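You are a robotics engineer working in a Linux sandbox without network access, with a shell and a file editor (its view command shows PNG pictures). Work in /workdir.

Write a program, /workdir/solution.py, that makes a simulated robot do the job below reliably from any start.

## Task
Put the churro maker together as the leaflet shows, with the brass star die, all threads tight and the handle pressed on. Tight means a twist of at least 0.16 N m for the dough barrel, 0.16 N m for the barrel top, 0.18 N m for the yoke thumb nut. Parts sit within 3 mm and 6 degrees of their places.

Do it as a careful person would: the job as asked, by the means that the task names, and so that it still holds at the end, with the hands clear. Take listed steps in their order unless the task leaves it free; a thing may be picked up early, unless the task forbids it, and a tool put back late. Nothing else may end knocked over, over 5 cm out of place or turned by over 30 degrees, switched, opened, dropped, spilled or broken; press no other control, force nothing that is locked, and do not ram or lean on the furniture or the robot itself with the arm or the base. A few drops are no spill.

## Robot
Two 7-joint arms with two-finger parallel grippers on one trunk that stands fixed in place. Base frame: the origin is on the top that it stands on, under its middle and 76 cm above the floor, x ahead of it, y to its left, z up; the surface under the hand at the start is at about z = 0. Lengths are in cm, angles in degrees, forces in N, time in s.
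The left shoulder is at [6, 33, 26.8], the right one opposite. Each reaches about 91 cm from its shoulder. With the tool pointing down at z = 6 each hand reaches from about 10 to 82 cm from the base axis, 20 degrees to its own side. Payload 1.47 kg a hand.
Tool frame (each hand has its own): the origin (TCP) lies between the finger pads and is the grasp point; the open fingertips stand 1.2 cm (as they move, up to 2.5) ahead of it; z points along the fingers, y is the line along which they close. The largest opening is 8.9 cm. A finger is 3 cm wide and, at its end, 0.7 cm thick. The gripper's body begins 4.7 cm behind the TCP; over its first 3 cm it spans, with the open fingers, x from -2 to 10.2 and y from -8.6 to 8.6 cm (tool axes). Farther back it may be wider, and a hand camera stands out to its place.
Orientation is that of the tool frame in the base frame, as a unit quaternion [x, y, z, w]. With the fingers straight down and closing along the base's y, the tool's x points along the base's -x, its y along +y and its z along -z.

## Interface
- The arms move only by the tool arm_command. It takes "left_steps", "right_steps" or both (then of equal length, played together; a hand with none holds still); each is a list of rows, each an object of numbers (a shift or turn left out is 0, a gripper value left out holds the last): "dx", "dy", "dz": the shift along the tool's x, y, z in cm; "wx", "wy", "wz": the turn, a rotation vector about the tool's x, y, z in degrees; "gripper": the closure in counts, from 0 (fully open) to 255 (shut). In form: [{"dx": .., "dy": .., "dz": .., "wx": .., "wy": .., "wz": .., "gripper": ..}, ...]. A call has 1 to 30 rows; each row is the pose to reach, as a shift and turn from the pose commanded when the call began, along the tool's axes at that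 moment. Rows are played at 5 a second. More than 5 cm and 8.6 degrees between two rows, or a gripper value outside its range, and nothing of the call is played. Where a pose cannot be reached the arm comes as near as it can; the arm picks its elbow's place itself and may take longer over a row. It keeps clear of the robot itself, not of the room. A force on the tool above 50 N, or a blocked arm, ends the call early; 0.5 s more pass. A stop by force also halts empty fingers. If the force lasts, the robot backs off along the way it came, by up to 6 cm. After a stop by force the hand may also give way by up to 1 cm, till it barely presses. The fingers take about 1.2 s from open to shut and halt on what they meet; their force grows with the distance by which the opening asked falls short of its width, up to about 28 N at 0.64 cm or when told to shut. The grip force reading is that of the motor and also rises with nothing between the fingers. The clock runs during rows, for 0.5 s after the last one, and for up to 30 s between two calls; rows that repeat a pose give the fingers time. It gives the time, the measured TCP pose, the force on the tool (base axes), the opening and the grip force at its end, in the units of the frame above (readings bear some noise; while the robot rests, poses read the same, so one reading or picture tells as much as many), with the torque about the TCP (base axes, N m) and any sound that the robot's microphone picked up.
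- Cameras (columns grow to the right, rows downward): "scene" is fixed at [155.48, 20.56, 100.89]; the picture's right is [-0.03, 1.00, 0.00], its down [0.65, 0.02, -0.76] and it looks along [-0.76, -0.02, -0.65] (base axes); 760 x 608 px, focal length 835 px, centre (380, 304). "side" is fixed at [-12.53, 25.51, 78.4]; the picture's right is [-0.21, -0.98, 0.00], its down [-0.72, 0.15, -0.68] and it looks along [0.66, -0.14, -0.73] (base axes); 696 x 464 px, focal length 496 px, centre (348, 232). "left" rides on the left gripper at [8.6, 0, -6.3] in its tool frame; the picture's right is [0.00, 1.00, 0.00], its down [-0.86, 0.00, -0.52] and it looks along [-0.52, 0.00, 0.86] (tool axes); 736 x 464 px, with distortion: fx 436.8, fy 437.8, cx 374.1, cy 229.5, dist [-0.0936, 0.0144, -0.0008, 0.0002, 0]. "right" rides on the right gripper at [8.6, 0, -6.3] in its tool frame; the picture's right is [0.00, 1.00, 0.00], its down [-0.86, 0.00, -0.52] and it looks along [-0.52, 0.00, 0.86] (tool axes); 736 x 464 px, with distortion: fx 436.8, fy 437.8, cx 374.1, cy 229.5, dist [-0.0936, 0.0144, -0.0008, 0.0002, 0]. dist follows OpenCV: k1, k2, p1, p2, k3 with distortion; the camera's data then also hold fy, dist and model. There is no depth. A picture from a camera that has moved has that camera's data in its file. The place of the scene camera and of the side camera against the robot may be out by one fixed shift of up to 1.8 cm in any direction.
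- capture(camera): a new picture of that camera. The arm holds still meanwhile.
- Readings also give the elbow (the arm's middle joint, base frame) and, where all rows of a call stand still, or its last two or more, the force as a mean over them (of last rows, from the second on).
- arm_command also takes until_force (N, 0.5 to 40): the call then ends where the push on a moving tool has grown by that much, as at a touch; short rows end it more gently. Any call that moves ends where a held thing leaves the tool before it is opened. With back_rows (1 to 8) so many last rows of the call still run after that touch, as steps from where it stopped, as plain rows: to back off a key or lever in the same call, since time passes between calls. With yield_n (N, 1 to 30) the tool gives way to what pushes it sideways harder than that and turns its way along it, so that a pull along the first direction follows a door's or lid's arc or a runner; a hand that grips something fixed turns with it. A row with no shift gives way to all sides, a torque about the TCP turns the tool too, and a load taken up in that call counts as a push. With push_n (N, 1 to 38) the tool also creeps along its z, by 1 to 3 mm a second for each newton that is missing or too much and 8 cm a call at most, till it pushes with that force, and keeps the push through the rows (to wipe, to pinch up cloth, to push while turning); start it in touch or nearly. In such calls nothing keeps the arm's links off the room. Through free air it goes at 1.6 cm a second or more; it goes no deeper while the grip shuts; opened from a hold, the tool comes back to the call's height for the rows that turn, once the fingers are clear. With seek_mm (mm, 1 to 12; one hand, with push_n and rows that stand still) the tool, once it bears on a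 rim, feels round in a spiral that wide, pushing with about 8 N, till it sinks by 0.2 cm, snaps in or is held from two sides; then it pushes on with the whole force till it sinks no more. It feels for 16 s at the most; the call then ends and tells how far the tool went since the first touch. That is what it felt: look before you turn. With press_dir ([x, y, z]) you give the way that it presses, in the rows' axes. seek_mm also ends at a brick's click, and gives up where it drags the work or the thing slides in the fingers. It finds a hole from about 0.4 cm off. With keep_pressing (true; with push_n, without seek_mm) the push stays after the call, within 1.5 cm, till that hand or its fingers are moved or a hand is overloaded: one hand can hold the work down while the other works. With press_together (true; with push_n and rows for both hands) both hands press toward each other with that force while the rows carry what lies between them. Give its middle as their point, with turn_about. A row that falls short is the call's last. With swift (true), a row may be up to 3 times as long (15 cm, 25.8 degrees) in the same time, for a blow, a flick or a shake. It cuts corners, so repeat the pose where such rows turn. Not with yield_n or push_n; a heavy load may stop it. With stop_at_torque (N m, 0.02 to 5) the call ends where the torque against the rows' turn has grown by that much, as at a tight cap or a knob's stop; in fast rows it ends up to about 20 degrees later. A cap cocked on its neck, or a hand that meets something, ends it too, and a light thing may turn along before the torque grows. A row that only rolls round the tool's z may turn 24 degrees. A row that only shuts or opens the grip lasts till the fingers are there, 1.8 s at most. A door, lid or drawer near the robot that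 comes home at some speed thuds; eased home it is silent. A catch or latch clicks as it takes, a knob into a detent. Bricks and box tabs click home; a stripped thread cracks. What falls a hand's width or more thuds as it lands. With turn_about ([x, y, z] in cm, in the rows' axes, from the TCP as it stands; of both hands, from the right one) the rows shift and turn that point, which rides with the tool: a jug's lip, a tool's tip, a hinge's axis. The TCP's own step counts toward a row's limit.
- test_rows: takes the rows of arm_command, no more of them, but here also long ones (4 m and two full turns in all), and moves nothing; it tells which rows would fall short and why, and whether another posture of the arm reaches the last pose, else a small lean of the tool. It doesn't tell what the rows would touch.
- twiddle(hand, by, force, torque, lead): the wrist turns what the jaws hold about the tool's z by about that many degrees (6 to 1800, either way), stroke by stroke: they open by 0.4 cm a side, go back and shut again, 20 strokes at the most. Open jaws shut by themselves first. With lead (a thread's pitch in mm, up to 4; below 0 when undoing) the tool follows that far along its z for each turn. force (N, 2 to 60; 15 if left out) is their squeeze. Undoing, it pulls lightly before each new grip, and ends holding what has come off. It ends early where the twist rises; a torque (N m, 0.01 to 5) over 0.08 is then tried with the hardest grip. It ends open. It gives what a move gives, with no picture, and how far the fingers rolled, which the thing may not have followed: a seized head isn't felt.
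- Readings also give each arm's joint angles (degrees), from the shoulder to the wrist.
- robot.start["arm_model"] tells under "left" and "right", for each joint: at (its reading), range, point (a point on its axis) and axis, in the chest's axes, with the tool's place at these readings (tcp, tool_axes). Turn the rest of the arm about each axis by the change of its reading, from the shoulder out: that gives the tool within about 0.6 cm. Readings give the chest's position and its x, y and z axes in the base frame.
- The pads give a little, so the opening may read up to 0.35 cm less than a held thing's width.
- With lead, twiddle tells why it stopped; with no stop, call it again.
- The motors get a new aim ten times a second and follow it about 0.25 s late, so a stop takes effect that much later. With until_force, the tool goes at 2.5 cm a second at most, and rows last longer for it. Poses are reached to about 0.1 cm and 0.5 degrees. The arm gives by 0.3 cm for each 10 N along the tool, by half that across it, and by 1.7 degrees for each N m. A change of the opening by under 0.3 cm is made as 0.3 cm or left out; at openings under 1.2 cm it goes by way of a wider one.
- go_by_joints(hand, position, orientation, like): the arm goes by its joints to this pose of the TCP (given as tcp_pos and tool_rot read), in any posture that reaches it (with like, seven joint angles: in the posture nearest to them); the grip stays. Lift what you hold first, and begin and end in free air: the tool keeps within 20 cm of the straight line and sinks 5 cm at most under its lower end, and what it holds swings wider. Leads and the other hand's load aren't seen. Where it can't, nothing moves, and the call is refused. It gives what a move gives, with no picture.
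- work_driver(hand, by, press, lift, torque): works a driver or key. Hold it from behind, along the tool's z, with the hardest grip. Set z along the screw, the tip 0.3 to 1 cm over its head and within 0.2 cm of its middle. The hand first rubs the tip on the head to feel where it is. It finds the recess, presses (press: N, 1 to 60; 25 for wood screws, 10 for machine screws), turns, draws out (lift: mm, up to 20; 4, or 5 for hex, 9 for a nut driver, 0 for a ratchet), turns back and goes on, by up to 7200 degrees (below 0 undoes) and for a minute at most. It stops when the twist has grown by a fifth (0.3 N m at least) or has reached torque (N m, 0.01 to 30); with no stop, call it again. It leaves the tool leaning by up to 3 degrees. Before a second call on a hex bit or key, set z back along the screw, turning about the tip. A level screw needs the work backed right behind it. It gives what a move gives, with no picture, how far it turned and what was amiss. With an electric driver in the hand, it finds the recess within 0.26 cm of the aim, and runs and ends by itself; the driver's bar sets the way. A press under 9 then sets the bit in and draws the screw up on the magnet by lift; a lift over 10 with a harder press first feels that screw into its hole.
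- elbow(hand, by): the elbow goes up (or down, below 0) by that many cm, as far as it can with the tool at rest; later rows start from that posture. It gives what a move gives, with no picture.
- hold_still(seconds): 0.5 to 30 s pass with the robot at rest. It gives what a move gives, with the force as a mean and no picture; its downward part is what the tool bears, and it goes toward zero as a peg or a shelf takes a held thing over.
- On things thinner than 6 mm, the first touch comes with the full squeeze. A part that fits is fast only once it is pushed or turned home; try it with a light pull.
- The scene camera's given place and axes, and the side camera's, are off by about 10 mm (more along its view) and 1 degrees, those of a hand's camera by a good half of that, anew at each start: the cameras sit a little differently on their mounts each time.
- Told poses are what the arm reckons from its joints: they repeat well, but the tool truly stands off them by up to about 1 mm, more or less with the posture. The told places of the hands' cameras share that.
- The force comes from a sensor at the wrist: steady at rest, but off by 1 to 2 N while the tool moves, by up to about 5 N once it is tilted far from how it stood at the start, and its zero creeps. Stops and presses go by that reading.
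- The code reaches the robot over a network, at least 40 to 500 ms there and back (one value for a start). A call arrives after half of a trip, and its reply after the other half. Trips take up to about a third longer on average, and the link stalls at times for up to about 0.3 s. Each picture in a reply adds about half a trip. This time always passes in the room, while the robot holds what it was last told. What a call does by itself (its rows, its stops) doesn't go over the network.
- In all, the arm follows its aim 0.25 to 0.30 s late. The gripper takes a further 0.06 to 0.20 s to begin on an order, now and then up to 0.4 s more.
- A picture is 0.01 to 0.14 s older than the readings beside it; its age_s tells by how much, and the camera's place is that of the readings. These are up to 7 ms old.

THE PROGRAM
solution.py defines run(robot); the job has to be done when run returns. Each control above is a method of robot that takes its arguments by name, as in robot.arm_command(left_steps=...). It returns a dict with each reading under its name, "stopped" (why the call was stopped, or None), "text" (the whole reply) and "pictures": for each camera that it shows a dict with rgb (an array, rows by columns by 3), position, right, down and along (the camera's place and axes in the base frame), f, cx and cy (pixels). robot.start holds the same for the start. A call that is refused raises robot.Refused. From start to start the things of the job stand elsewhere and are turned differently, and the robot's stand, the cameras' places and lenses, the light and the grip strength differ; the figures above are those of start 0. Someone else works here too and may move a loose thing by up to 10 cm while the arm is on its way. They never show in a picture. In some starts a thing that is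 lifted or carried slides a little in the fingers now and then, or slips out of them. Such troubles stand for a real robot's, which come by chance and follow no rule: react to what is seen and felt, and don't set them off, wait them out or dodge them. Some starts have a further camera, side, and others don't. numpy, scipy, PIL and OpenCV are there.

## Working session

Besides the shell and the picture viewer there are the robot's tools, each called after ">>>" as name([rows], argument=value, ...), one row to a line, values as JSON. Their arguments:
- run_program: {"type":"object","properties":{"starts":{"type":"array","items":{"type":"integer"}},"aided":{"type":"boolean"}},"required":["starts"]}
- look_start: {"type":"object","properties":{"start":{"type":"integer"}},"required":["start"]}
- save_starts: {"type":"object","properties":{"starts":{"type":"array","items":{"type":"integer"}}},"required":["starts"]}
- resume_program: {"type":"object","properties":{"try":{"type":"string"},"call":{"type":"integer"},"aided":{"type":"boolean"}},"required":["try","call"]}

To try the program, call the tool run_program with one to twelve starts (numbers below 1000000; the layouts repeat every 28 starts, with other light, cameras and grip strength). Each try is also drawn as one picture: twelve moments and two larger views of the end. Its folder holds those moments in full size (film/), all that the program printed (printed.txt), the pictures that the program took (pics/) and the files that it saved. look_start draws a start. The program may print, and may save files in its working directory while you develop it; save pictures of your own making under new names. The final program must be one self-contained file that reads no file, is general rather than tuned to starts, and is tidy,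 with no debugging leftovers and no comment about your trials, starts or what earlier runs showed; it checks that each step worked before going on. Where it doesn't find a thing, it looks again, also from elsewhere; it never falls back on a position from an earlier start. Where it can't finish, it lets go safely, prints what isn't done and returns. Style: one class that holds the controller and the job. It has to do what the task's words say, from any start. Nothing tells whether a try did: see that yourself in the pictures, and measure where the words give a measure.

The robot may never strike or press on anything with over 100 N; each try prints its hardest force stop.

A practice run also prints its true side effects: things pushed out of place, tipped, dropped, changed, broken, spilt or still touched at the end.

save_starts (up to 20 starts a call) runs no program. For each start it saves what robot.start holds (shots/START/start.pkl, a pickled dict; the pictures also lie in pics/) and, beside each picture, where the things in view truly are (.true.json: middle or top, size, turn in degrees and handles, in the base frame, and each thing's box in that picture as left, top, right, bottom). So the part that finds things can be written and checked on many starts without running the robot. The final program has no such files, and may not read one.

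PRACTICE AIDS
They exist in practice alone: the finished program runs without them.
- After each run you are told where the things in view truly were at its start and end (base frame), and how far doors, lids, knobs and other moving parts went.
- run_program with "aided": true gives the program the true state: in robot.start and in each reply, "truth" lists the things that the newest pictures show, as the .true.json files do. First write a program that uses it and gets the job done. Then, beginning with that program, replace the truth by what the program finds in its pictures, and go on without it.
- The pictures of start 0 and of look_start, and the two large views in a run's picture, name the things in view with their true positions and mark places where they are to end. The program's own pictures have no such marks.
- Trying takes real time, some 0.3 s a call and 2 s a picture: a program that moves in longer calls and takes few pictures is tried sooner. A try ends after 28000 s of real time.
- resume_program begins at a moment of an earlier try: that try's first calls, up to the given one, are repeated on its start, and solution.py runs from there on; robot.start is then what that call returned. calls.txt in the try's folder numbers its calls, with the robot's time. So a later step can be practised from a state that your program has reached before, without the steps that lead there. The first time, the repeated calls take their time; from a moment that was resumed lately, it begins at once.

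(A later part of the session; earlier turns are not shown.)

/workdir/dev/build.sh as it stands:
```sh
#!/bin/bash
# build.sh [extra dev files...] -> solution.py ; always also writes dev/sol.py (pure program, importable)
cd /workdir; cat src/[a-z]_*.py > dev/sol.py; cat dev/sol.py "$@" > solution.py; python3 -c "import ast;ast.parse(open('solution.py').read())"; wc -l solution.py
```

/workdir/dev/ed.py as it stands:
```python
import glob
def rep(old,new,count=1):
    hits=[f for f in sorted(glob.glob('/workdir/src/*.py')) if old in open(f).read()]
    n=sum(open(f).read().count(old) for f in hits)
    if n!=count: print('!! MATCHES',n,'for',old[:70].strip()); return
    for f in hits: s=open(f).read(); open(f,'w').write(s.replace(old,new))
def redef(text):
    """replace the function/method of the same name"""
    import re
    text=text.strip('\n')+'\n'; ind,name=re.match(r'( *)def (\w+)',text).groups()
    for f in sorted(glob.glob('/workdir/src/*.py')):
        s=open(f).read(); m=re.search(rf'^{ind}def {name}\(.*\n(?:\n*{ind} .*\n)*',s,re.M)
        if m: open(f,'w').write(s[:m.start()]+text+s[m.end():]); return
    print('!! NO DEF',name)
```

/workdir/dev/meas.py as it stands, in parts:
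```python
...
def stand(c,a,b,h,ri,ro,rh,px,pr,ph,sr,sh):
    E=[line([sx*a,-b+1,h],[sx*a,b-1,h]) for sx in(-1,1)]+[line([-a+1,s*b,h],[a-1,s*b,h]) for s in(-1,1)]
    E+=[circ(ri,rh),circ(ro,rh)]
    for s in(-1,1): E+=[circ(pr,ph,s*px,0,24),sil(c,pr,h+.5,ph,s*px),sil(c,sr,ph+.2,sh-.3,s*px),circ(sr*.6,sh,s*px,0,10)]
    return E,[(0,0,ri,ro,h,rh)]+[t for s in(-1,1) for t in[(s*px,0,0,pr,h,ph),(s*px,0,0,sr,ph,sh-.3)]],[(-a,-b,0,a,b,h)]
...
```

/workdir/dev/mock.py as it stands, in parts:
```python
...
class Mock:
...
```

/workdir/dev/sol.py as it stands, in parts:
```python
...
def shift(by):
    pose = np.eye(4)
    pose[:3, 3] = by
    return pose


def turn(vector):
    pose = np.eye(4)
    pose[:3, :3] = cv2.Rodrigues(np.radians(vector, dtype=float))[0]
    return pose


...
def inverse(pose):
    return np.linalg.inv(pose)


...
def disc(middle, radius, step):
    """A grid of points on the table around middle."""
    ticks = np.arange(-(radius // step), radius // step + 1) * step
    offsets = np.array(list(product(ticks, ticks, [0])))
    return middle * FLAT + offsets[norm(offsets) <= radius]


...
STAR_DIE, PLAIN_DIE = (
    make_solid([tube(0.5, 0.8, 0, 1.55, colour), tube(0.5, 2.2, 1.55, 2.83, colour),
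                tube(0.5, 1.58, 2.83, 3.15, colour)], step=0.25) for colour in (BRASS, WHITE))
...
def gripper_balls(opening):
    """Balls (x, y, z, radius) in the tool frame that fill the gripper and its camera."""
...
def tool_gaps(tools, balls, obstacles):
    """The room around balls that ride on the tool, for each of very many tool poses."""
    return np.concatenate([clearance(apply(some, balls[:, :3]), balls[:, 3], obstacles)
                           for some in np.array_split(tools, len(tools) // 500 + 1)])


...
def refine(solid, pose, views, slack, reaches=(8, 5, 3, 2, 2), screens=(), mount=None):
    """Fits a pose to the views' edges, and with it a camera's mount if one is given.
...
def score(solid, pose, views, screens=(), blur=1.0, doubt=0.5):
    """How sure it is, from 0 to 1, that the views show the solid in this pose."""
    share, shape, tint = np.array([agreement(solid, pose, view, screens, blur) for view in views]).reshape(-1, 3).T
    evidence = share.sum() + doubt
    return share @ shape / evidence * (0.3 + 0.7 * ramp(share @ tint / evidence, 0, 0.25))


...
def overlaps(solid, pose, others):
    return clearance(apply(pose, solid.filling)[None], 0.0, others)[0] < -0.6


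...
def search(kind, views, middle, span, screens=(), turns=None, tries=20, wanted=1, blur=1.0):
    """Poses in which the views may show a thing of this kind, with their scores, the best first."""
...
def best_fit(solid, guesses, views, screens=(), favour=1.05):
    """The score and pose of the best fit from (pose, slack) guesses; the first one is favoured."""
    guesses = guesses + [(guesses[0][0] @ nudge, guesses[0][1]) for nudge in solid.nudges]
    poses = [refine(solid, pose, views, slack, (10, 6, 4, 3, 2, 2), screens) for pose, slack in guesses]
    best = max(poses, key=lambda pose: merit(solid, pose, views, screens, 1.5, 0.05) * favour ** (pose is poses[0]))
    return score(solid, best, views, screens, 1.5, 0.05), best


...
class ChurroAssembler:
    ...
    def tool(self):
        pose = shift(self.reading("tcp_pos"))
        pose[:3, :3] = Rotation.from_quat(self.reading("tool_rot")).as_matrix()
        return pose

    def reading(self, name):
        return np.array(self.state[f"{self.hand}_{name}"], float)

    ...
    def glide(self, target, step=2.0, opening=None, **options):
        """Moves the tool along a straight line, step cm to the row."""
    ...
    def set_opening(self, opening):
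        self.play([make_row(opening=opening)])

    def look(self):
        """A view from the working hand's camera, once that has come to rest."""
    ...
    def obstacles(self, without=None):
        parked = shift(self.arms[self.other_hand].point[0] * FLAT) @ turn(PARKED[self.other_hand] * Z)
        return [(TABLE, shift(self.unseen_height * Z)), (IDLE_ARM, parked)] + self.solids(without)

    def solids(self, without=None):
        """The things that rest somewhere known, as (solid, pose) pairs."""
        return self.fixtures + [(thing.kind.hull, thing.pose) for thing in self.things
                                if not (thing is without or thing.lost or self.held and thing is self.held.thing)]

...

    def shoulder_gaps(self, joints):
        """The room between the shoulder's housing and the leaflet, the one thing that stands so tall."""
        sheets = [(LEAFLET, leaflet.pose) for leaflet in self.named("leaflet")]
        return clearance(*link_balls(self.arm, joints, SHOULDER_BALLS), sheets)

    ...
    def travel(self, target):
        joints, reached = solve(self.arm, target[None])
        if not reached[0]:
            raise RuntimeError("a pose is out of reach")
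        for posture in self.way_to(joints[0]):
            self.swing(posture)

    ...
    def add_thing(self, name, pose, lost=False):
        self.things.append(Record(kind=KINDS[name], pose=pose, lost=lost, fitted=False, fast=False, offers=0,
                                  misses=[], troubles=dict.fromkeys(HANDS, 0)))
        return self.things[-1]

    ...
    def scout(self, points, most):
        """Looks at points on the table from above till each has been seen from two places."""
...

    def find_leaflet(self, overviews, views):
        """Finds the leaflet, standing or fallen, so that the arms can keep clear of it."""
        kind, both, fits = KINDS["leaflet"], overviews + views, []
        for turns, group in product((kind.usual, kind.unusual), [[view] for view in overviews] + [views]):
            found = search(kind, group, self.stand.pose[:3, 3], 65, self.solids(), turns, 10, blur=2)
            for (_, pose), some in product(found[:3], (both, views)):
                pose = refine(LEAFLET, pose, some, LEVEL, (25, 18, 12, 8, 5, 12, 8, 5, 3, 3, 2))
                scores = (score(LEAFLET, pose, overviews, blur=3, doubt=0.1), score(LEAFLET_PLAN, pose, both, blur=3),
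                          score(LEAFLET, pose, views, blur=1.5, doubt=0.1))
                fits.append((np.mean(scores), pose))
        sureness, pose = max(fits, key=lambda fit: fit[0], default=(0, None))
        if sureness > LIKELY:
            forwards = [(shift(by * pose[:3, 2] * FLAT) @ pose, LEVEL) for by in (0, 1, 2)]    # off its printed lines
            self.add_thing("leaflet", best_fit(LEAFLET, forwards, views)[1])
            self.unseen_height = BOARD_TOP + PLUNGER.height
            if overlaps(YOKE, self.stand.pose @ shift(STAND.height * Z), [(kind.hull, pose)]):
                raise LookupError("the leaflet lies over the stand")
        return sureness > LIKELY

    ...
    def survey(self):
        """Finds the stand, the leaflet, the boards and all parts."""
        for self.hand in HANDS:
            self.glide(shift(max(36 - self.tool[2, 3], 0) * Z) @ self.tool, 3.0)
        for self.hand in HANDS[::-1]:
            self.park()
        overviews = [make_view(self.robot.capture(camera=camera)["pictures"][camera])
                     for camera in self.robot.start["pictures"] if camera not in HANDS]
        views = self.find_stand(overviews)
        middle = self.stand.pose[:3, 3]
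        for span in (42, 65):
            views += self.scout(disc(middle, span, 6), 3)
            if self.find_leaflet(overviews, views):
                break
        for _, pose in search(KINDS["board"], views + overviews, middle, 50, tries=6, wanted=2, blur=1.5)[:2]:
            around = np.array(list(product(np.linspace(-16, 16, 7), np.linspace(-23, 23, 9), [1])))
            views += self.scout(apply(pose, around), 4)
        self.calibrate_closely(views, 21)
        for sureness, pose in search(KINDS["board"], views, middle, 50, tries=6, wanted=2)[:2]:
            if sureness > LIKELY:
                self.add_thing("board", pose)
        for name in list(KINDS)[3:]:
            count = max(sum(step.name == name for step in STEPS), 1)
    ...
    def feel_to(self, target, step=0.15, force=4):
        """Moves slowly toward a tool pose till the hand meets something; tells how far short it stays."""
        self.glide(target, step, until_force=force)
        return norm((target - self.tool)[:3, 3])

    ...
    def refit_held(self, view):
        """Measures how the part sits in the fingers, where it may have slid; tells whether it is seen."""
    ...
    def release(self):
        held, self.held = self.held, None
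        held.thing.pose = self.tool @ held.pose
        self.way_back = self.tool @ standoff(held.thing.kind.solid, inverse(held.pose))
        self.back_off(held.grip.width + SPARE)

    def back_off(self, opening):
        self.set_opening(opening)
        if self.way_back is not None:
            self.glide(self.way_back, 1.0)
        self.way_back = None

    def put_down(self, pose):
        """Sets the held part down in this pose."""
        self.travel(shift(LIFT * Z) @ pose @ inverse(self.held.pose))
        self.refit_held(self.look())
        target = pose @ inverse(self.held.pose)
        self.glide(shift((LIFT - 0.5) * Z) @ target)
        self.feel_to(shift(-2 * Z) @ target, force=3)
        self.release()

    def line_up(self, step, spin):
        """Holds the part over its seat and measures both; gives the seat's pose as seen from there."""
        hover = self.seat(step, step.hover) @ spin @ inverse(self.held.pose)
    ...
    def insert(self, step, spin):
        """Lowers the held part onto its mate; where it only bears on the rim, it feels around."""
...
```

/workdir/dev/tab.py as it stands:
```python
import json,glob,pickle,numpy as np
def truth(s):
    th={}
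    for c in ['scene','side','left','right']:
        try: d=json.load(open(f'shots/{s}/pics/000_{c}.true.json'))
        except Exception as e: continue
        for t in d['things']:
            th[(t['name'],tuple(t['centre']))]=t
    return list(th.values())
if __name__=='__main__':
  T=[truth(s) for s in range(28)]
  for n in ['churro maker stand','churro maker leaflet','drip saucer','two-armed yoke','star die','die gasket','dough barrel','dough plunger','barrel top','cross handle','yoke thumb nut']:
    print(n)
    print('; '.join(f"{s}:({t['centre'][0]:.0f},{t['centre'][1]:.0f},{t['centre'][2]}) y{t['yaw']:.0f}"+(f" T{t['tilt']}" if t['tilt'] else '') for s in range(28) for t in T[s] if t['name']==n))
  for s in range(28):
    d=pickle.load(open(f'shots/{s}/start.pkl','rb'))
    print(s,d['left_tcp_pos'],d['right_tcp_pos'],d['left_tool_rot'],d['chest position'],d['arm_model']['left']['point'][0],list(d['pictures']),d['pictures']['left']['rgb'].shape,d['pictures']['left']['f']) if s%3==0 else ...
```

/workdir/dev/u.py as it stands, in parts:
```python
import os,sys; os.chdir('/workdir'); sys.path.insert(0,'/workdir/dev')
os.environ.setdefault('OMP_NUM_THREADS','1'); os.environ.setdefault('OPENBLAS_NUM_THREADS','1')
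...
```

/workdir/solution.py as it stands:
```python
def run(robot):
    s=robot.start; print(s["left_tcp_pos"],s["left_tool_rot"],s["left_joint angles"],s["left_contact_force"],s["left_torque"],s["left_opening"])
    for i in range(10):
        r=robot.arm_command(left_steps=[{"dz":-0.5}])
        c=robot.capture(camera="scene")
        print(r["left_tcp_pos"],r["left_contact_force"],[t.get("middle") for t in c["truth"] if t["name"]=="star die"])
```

```bash
cd /workdir && python3 - <<'E'
import sys; sys.path.insert(0,'/workdir/dev')
from ed import *
redef('''
    def find_leaflet(self, overviews, views):
        """Looks around till it knows where the leaflet is, since the arms have to keep clear of it."""
        sureness, pose = 0, None
        for span, most in ((42, 3), (65, 3), (55, 7)):
            views += self.scout(disc(self.stand.pose[:3, 3], span, 6), most)
            sureness, pose = max([(sureness, pose), *self.leaflet_fits(overviews, views)], key=lambda fit: fit[0])
            if sureness > SURE:
                break
        if sureness < LIKELY:
            raise LookupError("the leaflet isn't found, so the arms can't keep clear of it")
        forwards = [(shift(by * pose[:3, 2] * FLAT) @ pose, LEVEL) for by in (0, 1, 2)]    # off its printed lines
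        leaflet = self.add_thing("leaflet", best_fit(LEAFLET, forwards, views)[1])
        if overlaps(YOKE, self.stand.pose @ shift(STAND.height * Z), [(leaflet.kind.hull, pose)]):
            raise LookupError("the leaflet lies over the stand")
        self.unseen_height = BOARD_TOP + PLUNGER.height
''')
rep('''    def find_leaflet(self, overviews, views):
''','''    def leaflet_fits(self, overviews, views):
        """Scores and poses of the leaflet, standing or fallen, as the views may show it."""
        kind, both = KINDS["leaflet"], overviews + views
        for turns, group in product((kind.usual, kind.unusual), [[view] for view in overviews] + [views]):
            found = search(kind, group, self.stand.pose[:3, 3], 65, self.solids(), turns, 10, blur=2)
            for (_, pose), some in product(found[:3], (both, views)):
                pose = refine(LEAFLET, pose, some, LEVEL, (25, 18, 12, 8, 5, 12, 8, 5, 3, 3, 2))
                scores = (score(LEAFLET, pose, overviews, blur=3, doubt=0.1), score(LEAFLET_PLAN, pose, both, blur=3),
                          score(LEAFLET, pose, views, blur=1.5, doubt=0.1))
                yield np.mean(scores), pose

    def find_leaflet(self, overviews, views):
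''')
rep('''        middle = self.stand.pose[:3, 3]
        for span in (42, 65):
            views += self.scout(disc(middle, span, 6), 3)
            if self.find_leaflet(overviews, views):
                break
''','''        self.find_leaflet(overviews, views)
        middle = self.stand.pose[:3, 3]
''')
redef('''
    def back_off(self, opening):
        """Opens the fingers and draws them back; a leaning hand also rises where it would brush something."""
        self.set_opening(opening)
        if self.way_back is not None:
            ends = [shift(rise * Z) @ self.way_back for rise in (0, 2, 5)]
            self.glide(min(ends, key=lambda end: self.crowding(np.linspace(self.tool, end, 12), 1.0)), 1.0)
        self.way_back = None
''')
redef('''
    def put_down(self, pose):
        """Sets the held part down in this pose; if it has swung, the hand makes up for that where there is room."""
        planned = pose @ inverse(self.held.pose)
        self.travel(shift(LIFT * Z) @ planned)
        self.refit_held(self.look())
        target = min(pose @ inverse(self.held.pose), planned, key=lambda tool: self.crowding(tool[None], 0.4))
        self.glide(shift((LIFT - 0.5) * Z) @ target)
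        self.feel_to(shift(-2 * Z) @ target, force=3)
        self.release()
''')
rep('''    def shoulder_gaps(self, joints):
''','''    def crowding(self, tools, room):
        """By how much the gripper's body lacks this room, summed over the tool poses."""
        balls = gripper_balls(round(float(self.reading("opening")), 1))
        return np.maximum(room - tool_gaps(tools, balls[balls[:, 3] > 1], self.obstacles()), 0).sum()

    def shoulder_gaps(self, joints):
''')
E
diff -r src dev/src_034 | head -120; cat dev/mock.py | head -70
```

```text
diff -r src/f_motion.py dev/src_034/f_motion.py
126,130d125
<     def crowding(self, tools, room):
<         """By how much the gripper's body lacks this room, summed over the tool poses."""
<         balls = gripper_balls(round(float(self.reading("opening")), 1))
<         return np.maximum(room - tool_gaps(tools, balls[balls[:, 3] > 1], self.obstacles()), 0).sum()
< 
diff -r src/g_survey.py dev/src_034/g_survey.py
87,89c87,89
<     def leaflet_fits(self, overviews, views):
<         """Scores and poses of the leaflet, standing or fallen, as the views may show it."""
<         kind, both = KINDS["leaflet"], overviews + views
---
>     def find_leaflet(self, overviews, views):
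>         """Finds the leaflet, standing or fallen, so that the arms can keep clear of it."""
>         kind, both, fits = KINDS["leaflet"], overviews + views, []
96,112c96,104
<                 yield np.mean(scores), pose
< 
<     def find_leaflet(self, overviews, views):
<         """Looks around till it knows where the leaflet is, since the arms have to keep clear of it."""
<         sureness, pose = 0, None
<         for span, most in ((42, 3), (65, 3), (55, 7)):
<             views += self.scout(disc(self.stand.pose[:3, 3], span, 6), most)
<             sureness, pose = max([(sureness, pose), *self.leaflet_fits(overviews, views)], key=lambda fit: fit[0])
<             if sureness > SURE:
<                 break
<         if sureness < LIKELY:
<             raise LookupError("the leaflet isn't found, so the arms can't keep clear of it")
<         forwards = [(shift(by * pose[:3, 2] * FLAT) @ pose, LEVEL) for by in (0, 1, 2)]    # off its printed lines
<         leaflet = self.add_thing("leaflet", best_fit(LEAFLET, forwards, views)[1])
<         if overlaps(YOKE, self.stand.pose @ shift(STAND.height * Z), [(leaflet.kind.hull, pose)]):
<             raise LookupError("the leaflet lies over the stand")
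<         self.unseen_height = BOARD_TOP + PLUNGER.height
---
>                 fits.append((np.mean(scores), pose))
>         sureness, pose = max(fits, key=lambda fit: fit[0], default=(0, None))
>         if sureness > LIKELY:
>             forwards = [(shift(by * pose[:3, 2] * FLAT) @ pose, LEVEL) for by in (0, 1, 2)]    # off its printed lines
>             self.add_thing("leaflet", best_fit(LEAFLET, forwards, views)[1])
>             self.unseen_height = BOARD_TOP + PLUNGER.height
>             if overlaps(YOKE, self.stand.pose @ shift(STAND.height * Z), [(kind.hull, pose)]):
>                 raise LookupError("the leaflet lies over the stand")
>         return sureness > LIKELY
131d122
<         self.find_leaflet(overviews, views)
132a124,127
>         for span in (42, 65):
>             views += self.scout(disc(middle, span, 6), 3)
>             if self.find_leaflet(overviews, views):
>                 break
diff -r src/h_carry.py dev/src_034/h_carry.py
189d188
<         """Opens the fingers and draws them back; a leaning hand also rises where it would brush something."""
192,193c191
<             ends = [shift(rise * Z) @ self.way_back for rise in (0, 2, 5)]
<             self.glide(min(ends, key=lambda end: self.crowding(np.linspace(self.tool, end, 12), 1.0)), 1.0)
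---
>             self.glide(self.way_back, 1.0)
197,199c195,196
<         """Sets the held part down in this pose; if it has swung, the hand makes up for that where there is room."""
<         planned = pose @ inverse(self.held.pose)
<         self.travel(shift(LIFT * Z) @ planned)
---
>         """Sets the held part down in this pose."""
>         self.travel(shift(LIFT * Z) @ pose @ inverse(self.held.pose))
201c198
<         target = min(pose @ inverse(self.held.pose), planned, key=lambda tool: self.crowding(tool[None], 0.4))
---
>         target = pose @ inverse(self.held.pose)
from u import *
class Mock:
    class Refused(Exception): pass
    def __init__(s,n):
        s.start=start(n); s.start['truth']=truth(n); s.arms={h:make_arm(s.start['arm_model'][h],np.array([0,0,26.8])) for h in HANDS}
        s.q={h:np.array(s.start[h+'_joint angles']) for h in HANDS}; s.w={h:8.88 for h in HANDS}; s.T={h:forward(s.arms[h],s.q[h][None])[0][0] for h in HANDS}; s.clock=0
    def reply(s,stopped=None,text=''):
        o=dict(stopped=stopped,text=text,clock=s.clock,pictures={})
        for h in HANDS:
            o.update({h+'_tcp_pos':s.T[h][:3,3].round(2).tolist(),h+'_tool_rot':Rotation.from_matrix(s.T[h][:3,:3]).as_quat().tolist(),h+'_joint angles':s.q[h].round(1).tolist(),h+'_opening':round(s.w[h],2),h+'_finger_force':0,h+'_contact_force':[0,0,0],h+'_torque':[0,0,0]})
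        return o
    def go_by_joints(s,hand,position,orientation,like):
        s.clock+=1+(abs(np.array(like)-s.q[hand])).max()/50; s.q[hand]=np.array(like); s.T[hand]=forward(s.arms[hand],s.q[hand][None])[0][0]; return s.reply()
    def hold_still(s,seconds): return s.reply()
    def arm_command(s,left_steps=None,right_steps=None,**k):
        h,rows=('left',left_steps) if left_steps else('right',right_steps); r=rows[-1]; s.clock+=.8+.2*len(rows); assert len(rows)<=30
        s.T[h]=s.T[h]@shift([r.get(a,0) for a in('dx','dy','dz')])@turn(np.array([r.get(a,0) for a in('wx','wy','wz')]))
        q,ok=solve(s.arms[h],s.T[h][None]); s.q[h]=q[0]
        if not ok[0] and abs(q[0,6])<166: print('   mock: rows out of reach',s.T[h][:3,3])
        for r in rows:
            if 'gripper' in r: s.w[h]=8.9*(1-r['gripper']/255)
        return s.reply()
    def capture(s,camera):
        p=dict(s.start['pictures'][camera])
        if camera in HANDS: E=s.T[camera]@CAMERA; p.update(right=E[:3,0],down=E[:3,1],along=E[:3,2],position=E[:3,3])
        return dict(pictures={camera:p},text='')
```

```bash
cd /workdir && python3 - <<'E'
import sys; sys.path.insert(0,'/workdir/dev')
from ed import *
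rep("ends = [shift(rise * Z) @ self.way_back for rise in (0, 2, 5)]","ends = [self.way_back @ shift(rise * self.tool[2, 0] * X) for rise in (0, 2, 4)]")
E
cat > /tmp/t.py <<'E'
import sys; sys.path.insert(0,'/workdir/dev')
from u import *
from mock import Mock
c=ChurroAssembler(Mock(17)); c.unseen_height=0.
c.stand=c.add_thing('stand',shift([51.4,12.1,0])@turn(35*Z)); c.add_thing('board',shift([29.9,1.2,0])@turn(39*Z)); die=c.add_thing('star die',shift([33.8,-13.7,.9]))
c.state=dict(c.state,**{'left_tcp_pos':[34.95,2.55,3.6],'left_tool_rot':[0.586,0.592,0.394,-0.387],'left_opening':3.73})
B=gripper_balls(3.7); B=B[B[:,3]>1]
for rise in (0,2,4):
    e=c.tool@shift(-5.5*Z)@shift(rise*c.tool[2,0]*X); T=np.linspace(c.tool,e,12)
    print(rise,e[:3,3],round(c.crowding(T,1.),2),'die gaps',tool_gaps(T,B,[(STAR_DIE,die.pose)]))
print(c.crowding(c.tool[None],.4))
E
python3 /tmp/t.py; sed -n 1,60p dev/fuzz.py
```

```text
0 [34.93 -2.52  5.74] 22.04 die gaps [-0.51 -0.79 -0.94 -0.91 -0.97 -0.87 -0.9  -0.94 -0.96 -0.92 -0.76 -0.56]
2 [34.91 -1.8   7.44] 11.64 die gaps [-0.51 -0.65 -0.61 -0.44 -0.31 -0.07  0.06  0.21  0.34  0.54  0.81  1.14]
4 [34.88 -1.08  9.13] 6.18 die gaps [-0.51 -0.5  -0.28  0.03  0.34  0.74  1.05  1.36  1.66  2.02  2.43  2.87]
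0.9139818666525606
# fuzz.py first last : one step in the mock with the part at a random place; prints troubles
from mock import *
import traceback
RUNS=[d.split('/')[1] for d in sorted(glob.glob('runs/02[23]*')+glob.glob('runs/020*')+glob.glob('runs/019*')) if not d.endswith(('t87','t135','t103'))]
sol.best_fit=lambda so,g,v,scr=(),**k:(.6*bool(v),g[0][0]); sol.refine=lambda so,p,*a,**k:p; sol.search=lambda *a,**k:[]; sol.agreement=lambda *a,**k:(1,1,1)
sol.scan=lambda so,p,*a:(1,p)
_mv=sol.make_view; sol.colour_maps=lambda im:None
class M2(Mock):
    def reply(s,*a):
        o=Mock.reply(s,*a)
        for h in HANDS:
            o[h+'_opening']=max(o[h+'_opening'],s.width); o[h+'_torque']=[0,0,.3*(s.w[h]<s.width)]
        return o
    def arm_command(s,**k):
        o=Mock.arm_command(s,**k)
        if 'stop_at_torque' in k and (k.get('left_steps') or k['right_steps'])[0]['wz']<5: o['stopped']='torque'
        return o
class A(ChurroAssembler):
    def calibrate(c): c.mounts[c.hand]=np.eye(4)
    def calibrate_closely(c,v): pass
    def put_down(c,p):
        t=c.held.thing; super().put_down(p); t.pose=p
        if apply(p,t.kind.solid.cloud)[:,2].min()>1.1: t.pose=shift(-1.2*Z)@p
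    def press_on(c,t,s): c.sounds.append('snap'); super().press_on(t,s)
    def do_step(c,st,t): c.robot.width=BANDS[st.name][0].width; super().do_step(st,t)
    def pick(c,t,st,r):
        c.robot.width=r.grip.width; out.append(f'{st.name[-6:]}:{r.hand[0]}{"F"*r.flipped}{r.cost:.1f} {180-tilt_of(r.grasp):.0f}/{180-tilt_of(t.pose@r.grasp):.0f}{"" if r.goal.is_seat else "*"}'); super().pick(t,st,r)
out=[]; sol.print=lambda t:out.append(t[14:70]); import mock; mock.print=lambda *a:out.append('!rows')
def case(seed):
    rng=np.random.default_rng(seed); run=RUNS[rng.integers(len(RUNS))]; b=cached(run,70)
    r=M2(int(run.split('start')[1])%28); r.width=0; c=A(r); c.unseen_height=0.; c.mounts['left']=np.eye(4)
    for t in b.things: c.add_thing(t.kind.name,t.pose)
    c.stand=c.things[0]; c.fixtures=b.fixtures; k=rng.integers(10)
    for st in STEPS[:k]:
        t=[x for x in c.named(st.name) if not x.fitted][0]; t.pose=c.seat(st,st.seat); t.fitted=True
    st=STEPS[k]; t=[x for x in c.named(st.name) if not x.fitted][0]; mode=rng.integers(2); so=t.kind.solid; p0=apply(t.pose,so.centre)
    for _ in range(300):
        a=rng.uniform(0,2*np.pi); d=np.array([np.cos(a),np.sin(a),0])
        place=(p0+rng.uniform(0,10)*d if mode==0 else p0+min(rng.uniform(0,1.3),1)*(c.seat(st,0)[:3,3]-p0)+rng.uniform(0,8)*d)*FLAT
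        tilt={'gasket':[0],'thumb nut':[0,0,65,90,180],'star die':[48,48,180],'barrel':[0,93],'plunger':[0,98]}.get(st.name,[0]*5+[180])
        rest=turn(rng.uniform(0,360)*Z)@turn(rng.choice(tilt[:len(tilt)-(mode==0 and tilt[-1]==180)])*Y)
        pose=shift(.1*Z)@fallen(so,rest_pose(so,rest,place+1.95*Z),c.obstacles(t)); low=apply(pose,so.cloud)[:,2].min()
        under=clearance((place+(low-.2)*Z)[None,None],0.,c.obstacles(t))[0]
        if low<1.95 and under<0: break
    t.pose=pose
    for c.hand in HANDS[::-1]: c.park()
    return c,st,t,f'{seed} {run[9:]} {st.name} at{place[:2].round()} rel{apply(inverse(c.stand.pose),place)[:2].round()} t{tilt_of(pose):.0f}'
if __name__=='__main__':
  for seed in (range(int(sys.argv[1]),int(sys.argv[2])) if sys.argv[1]!='-' else map(int,sys.argv[2:])):
    out.clear(); t0=time.process_time()
    try: c,st,t,name=case(seed)
    except Exception as e: print('SETUP',seed,repr(e),flush=True); continue
    try: c.do_step(st,t); res='ok'
    except Exception as e: res='FAIL '+(repr(e)[:60] if 'its place' not in str(e) else '')
    o=[x for i,x in enumerate(out) if x not in out[:i]]
    print(res,name,f'cpu{time.process_time()-t0:.0f}',' | '.join(o[:7]),flush=True)
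```

```bash
cd /workdir && dev/build.sh dev/rec.py dev/trace.py && awk 'length>120' dev/sol.py | wc -l
```

```text
1932 solution.py
0
```

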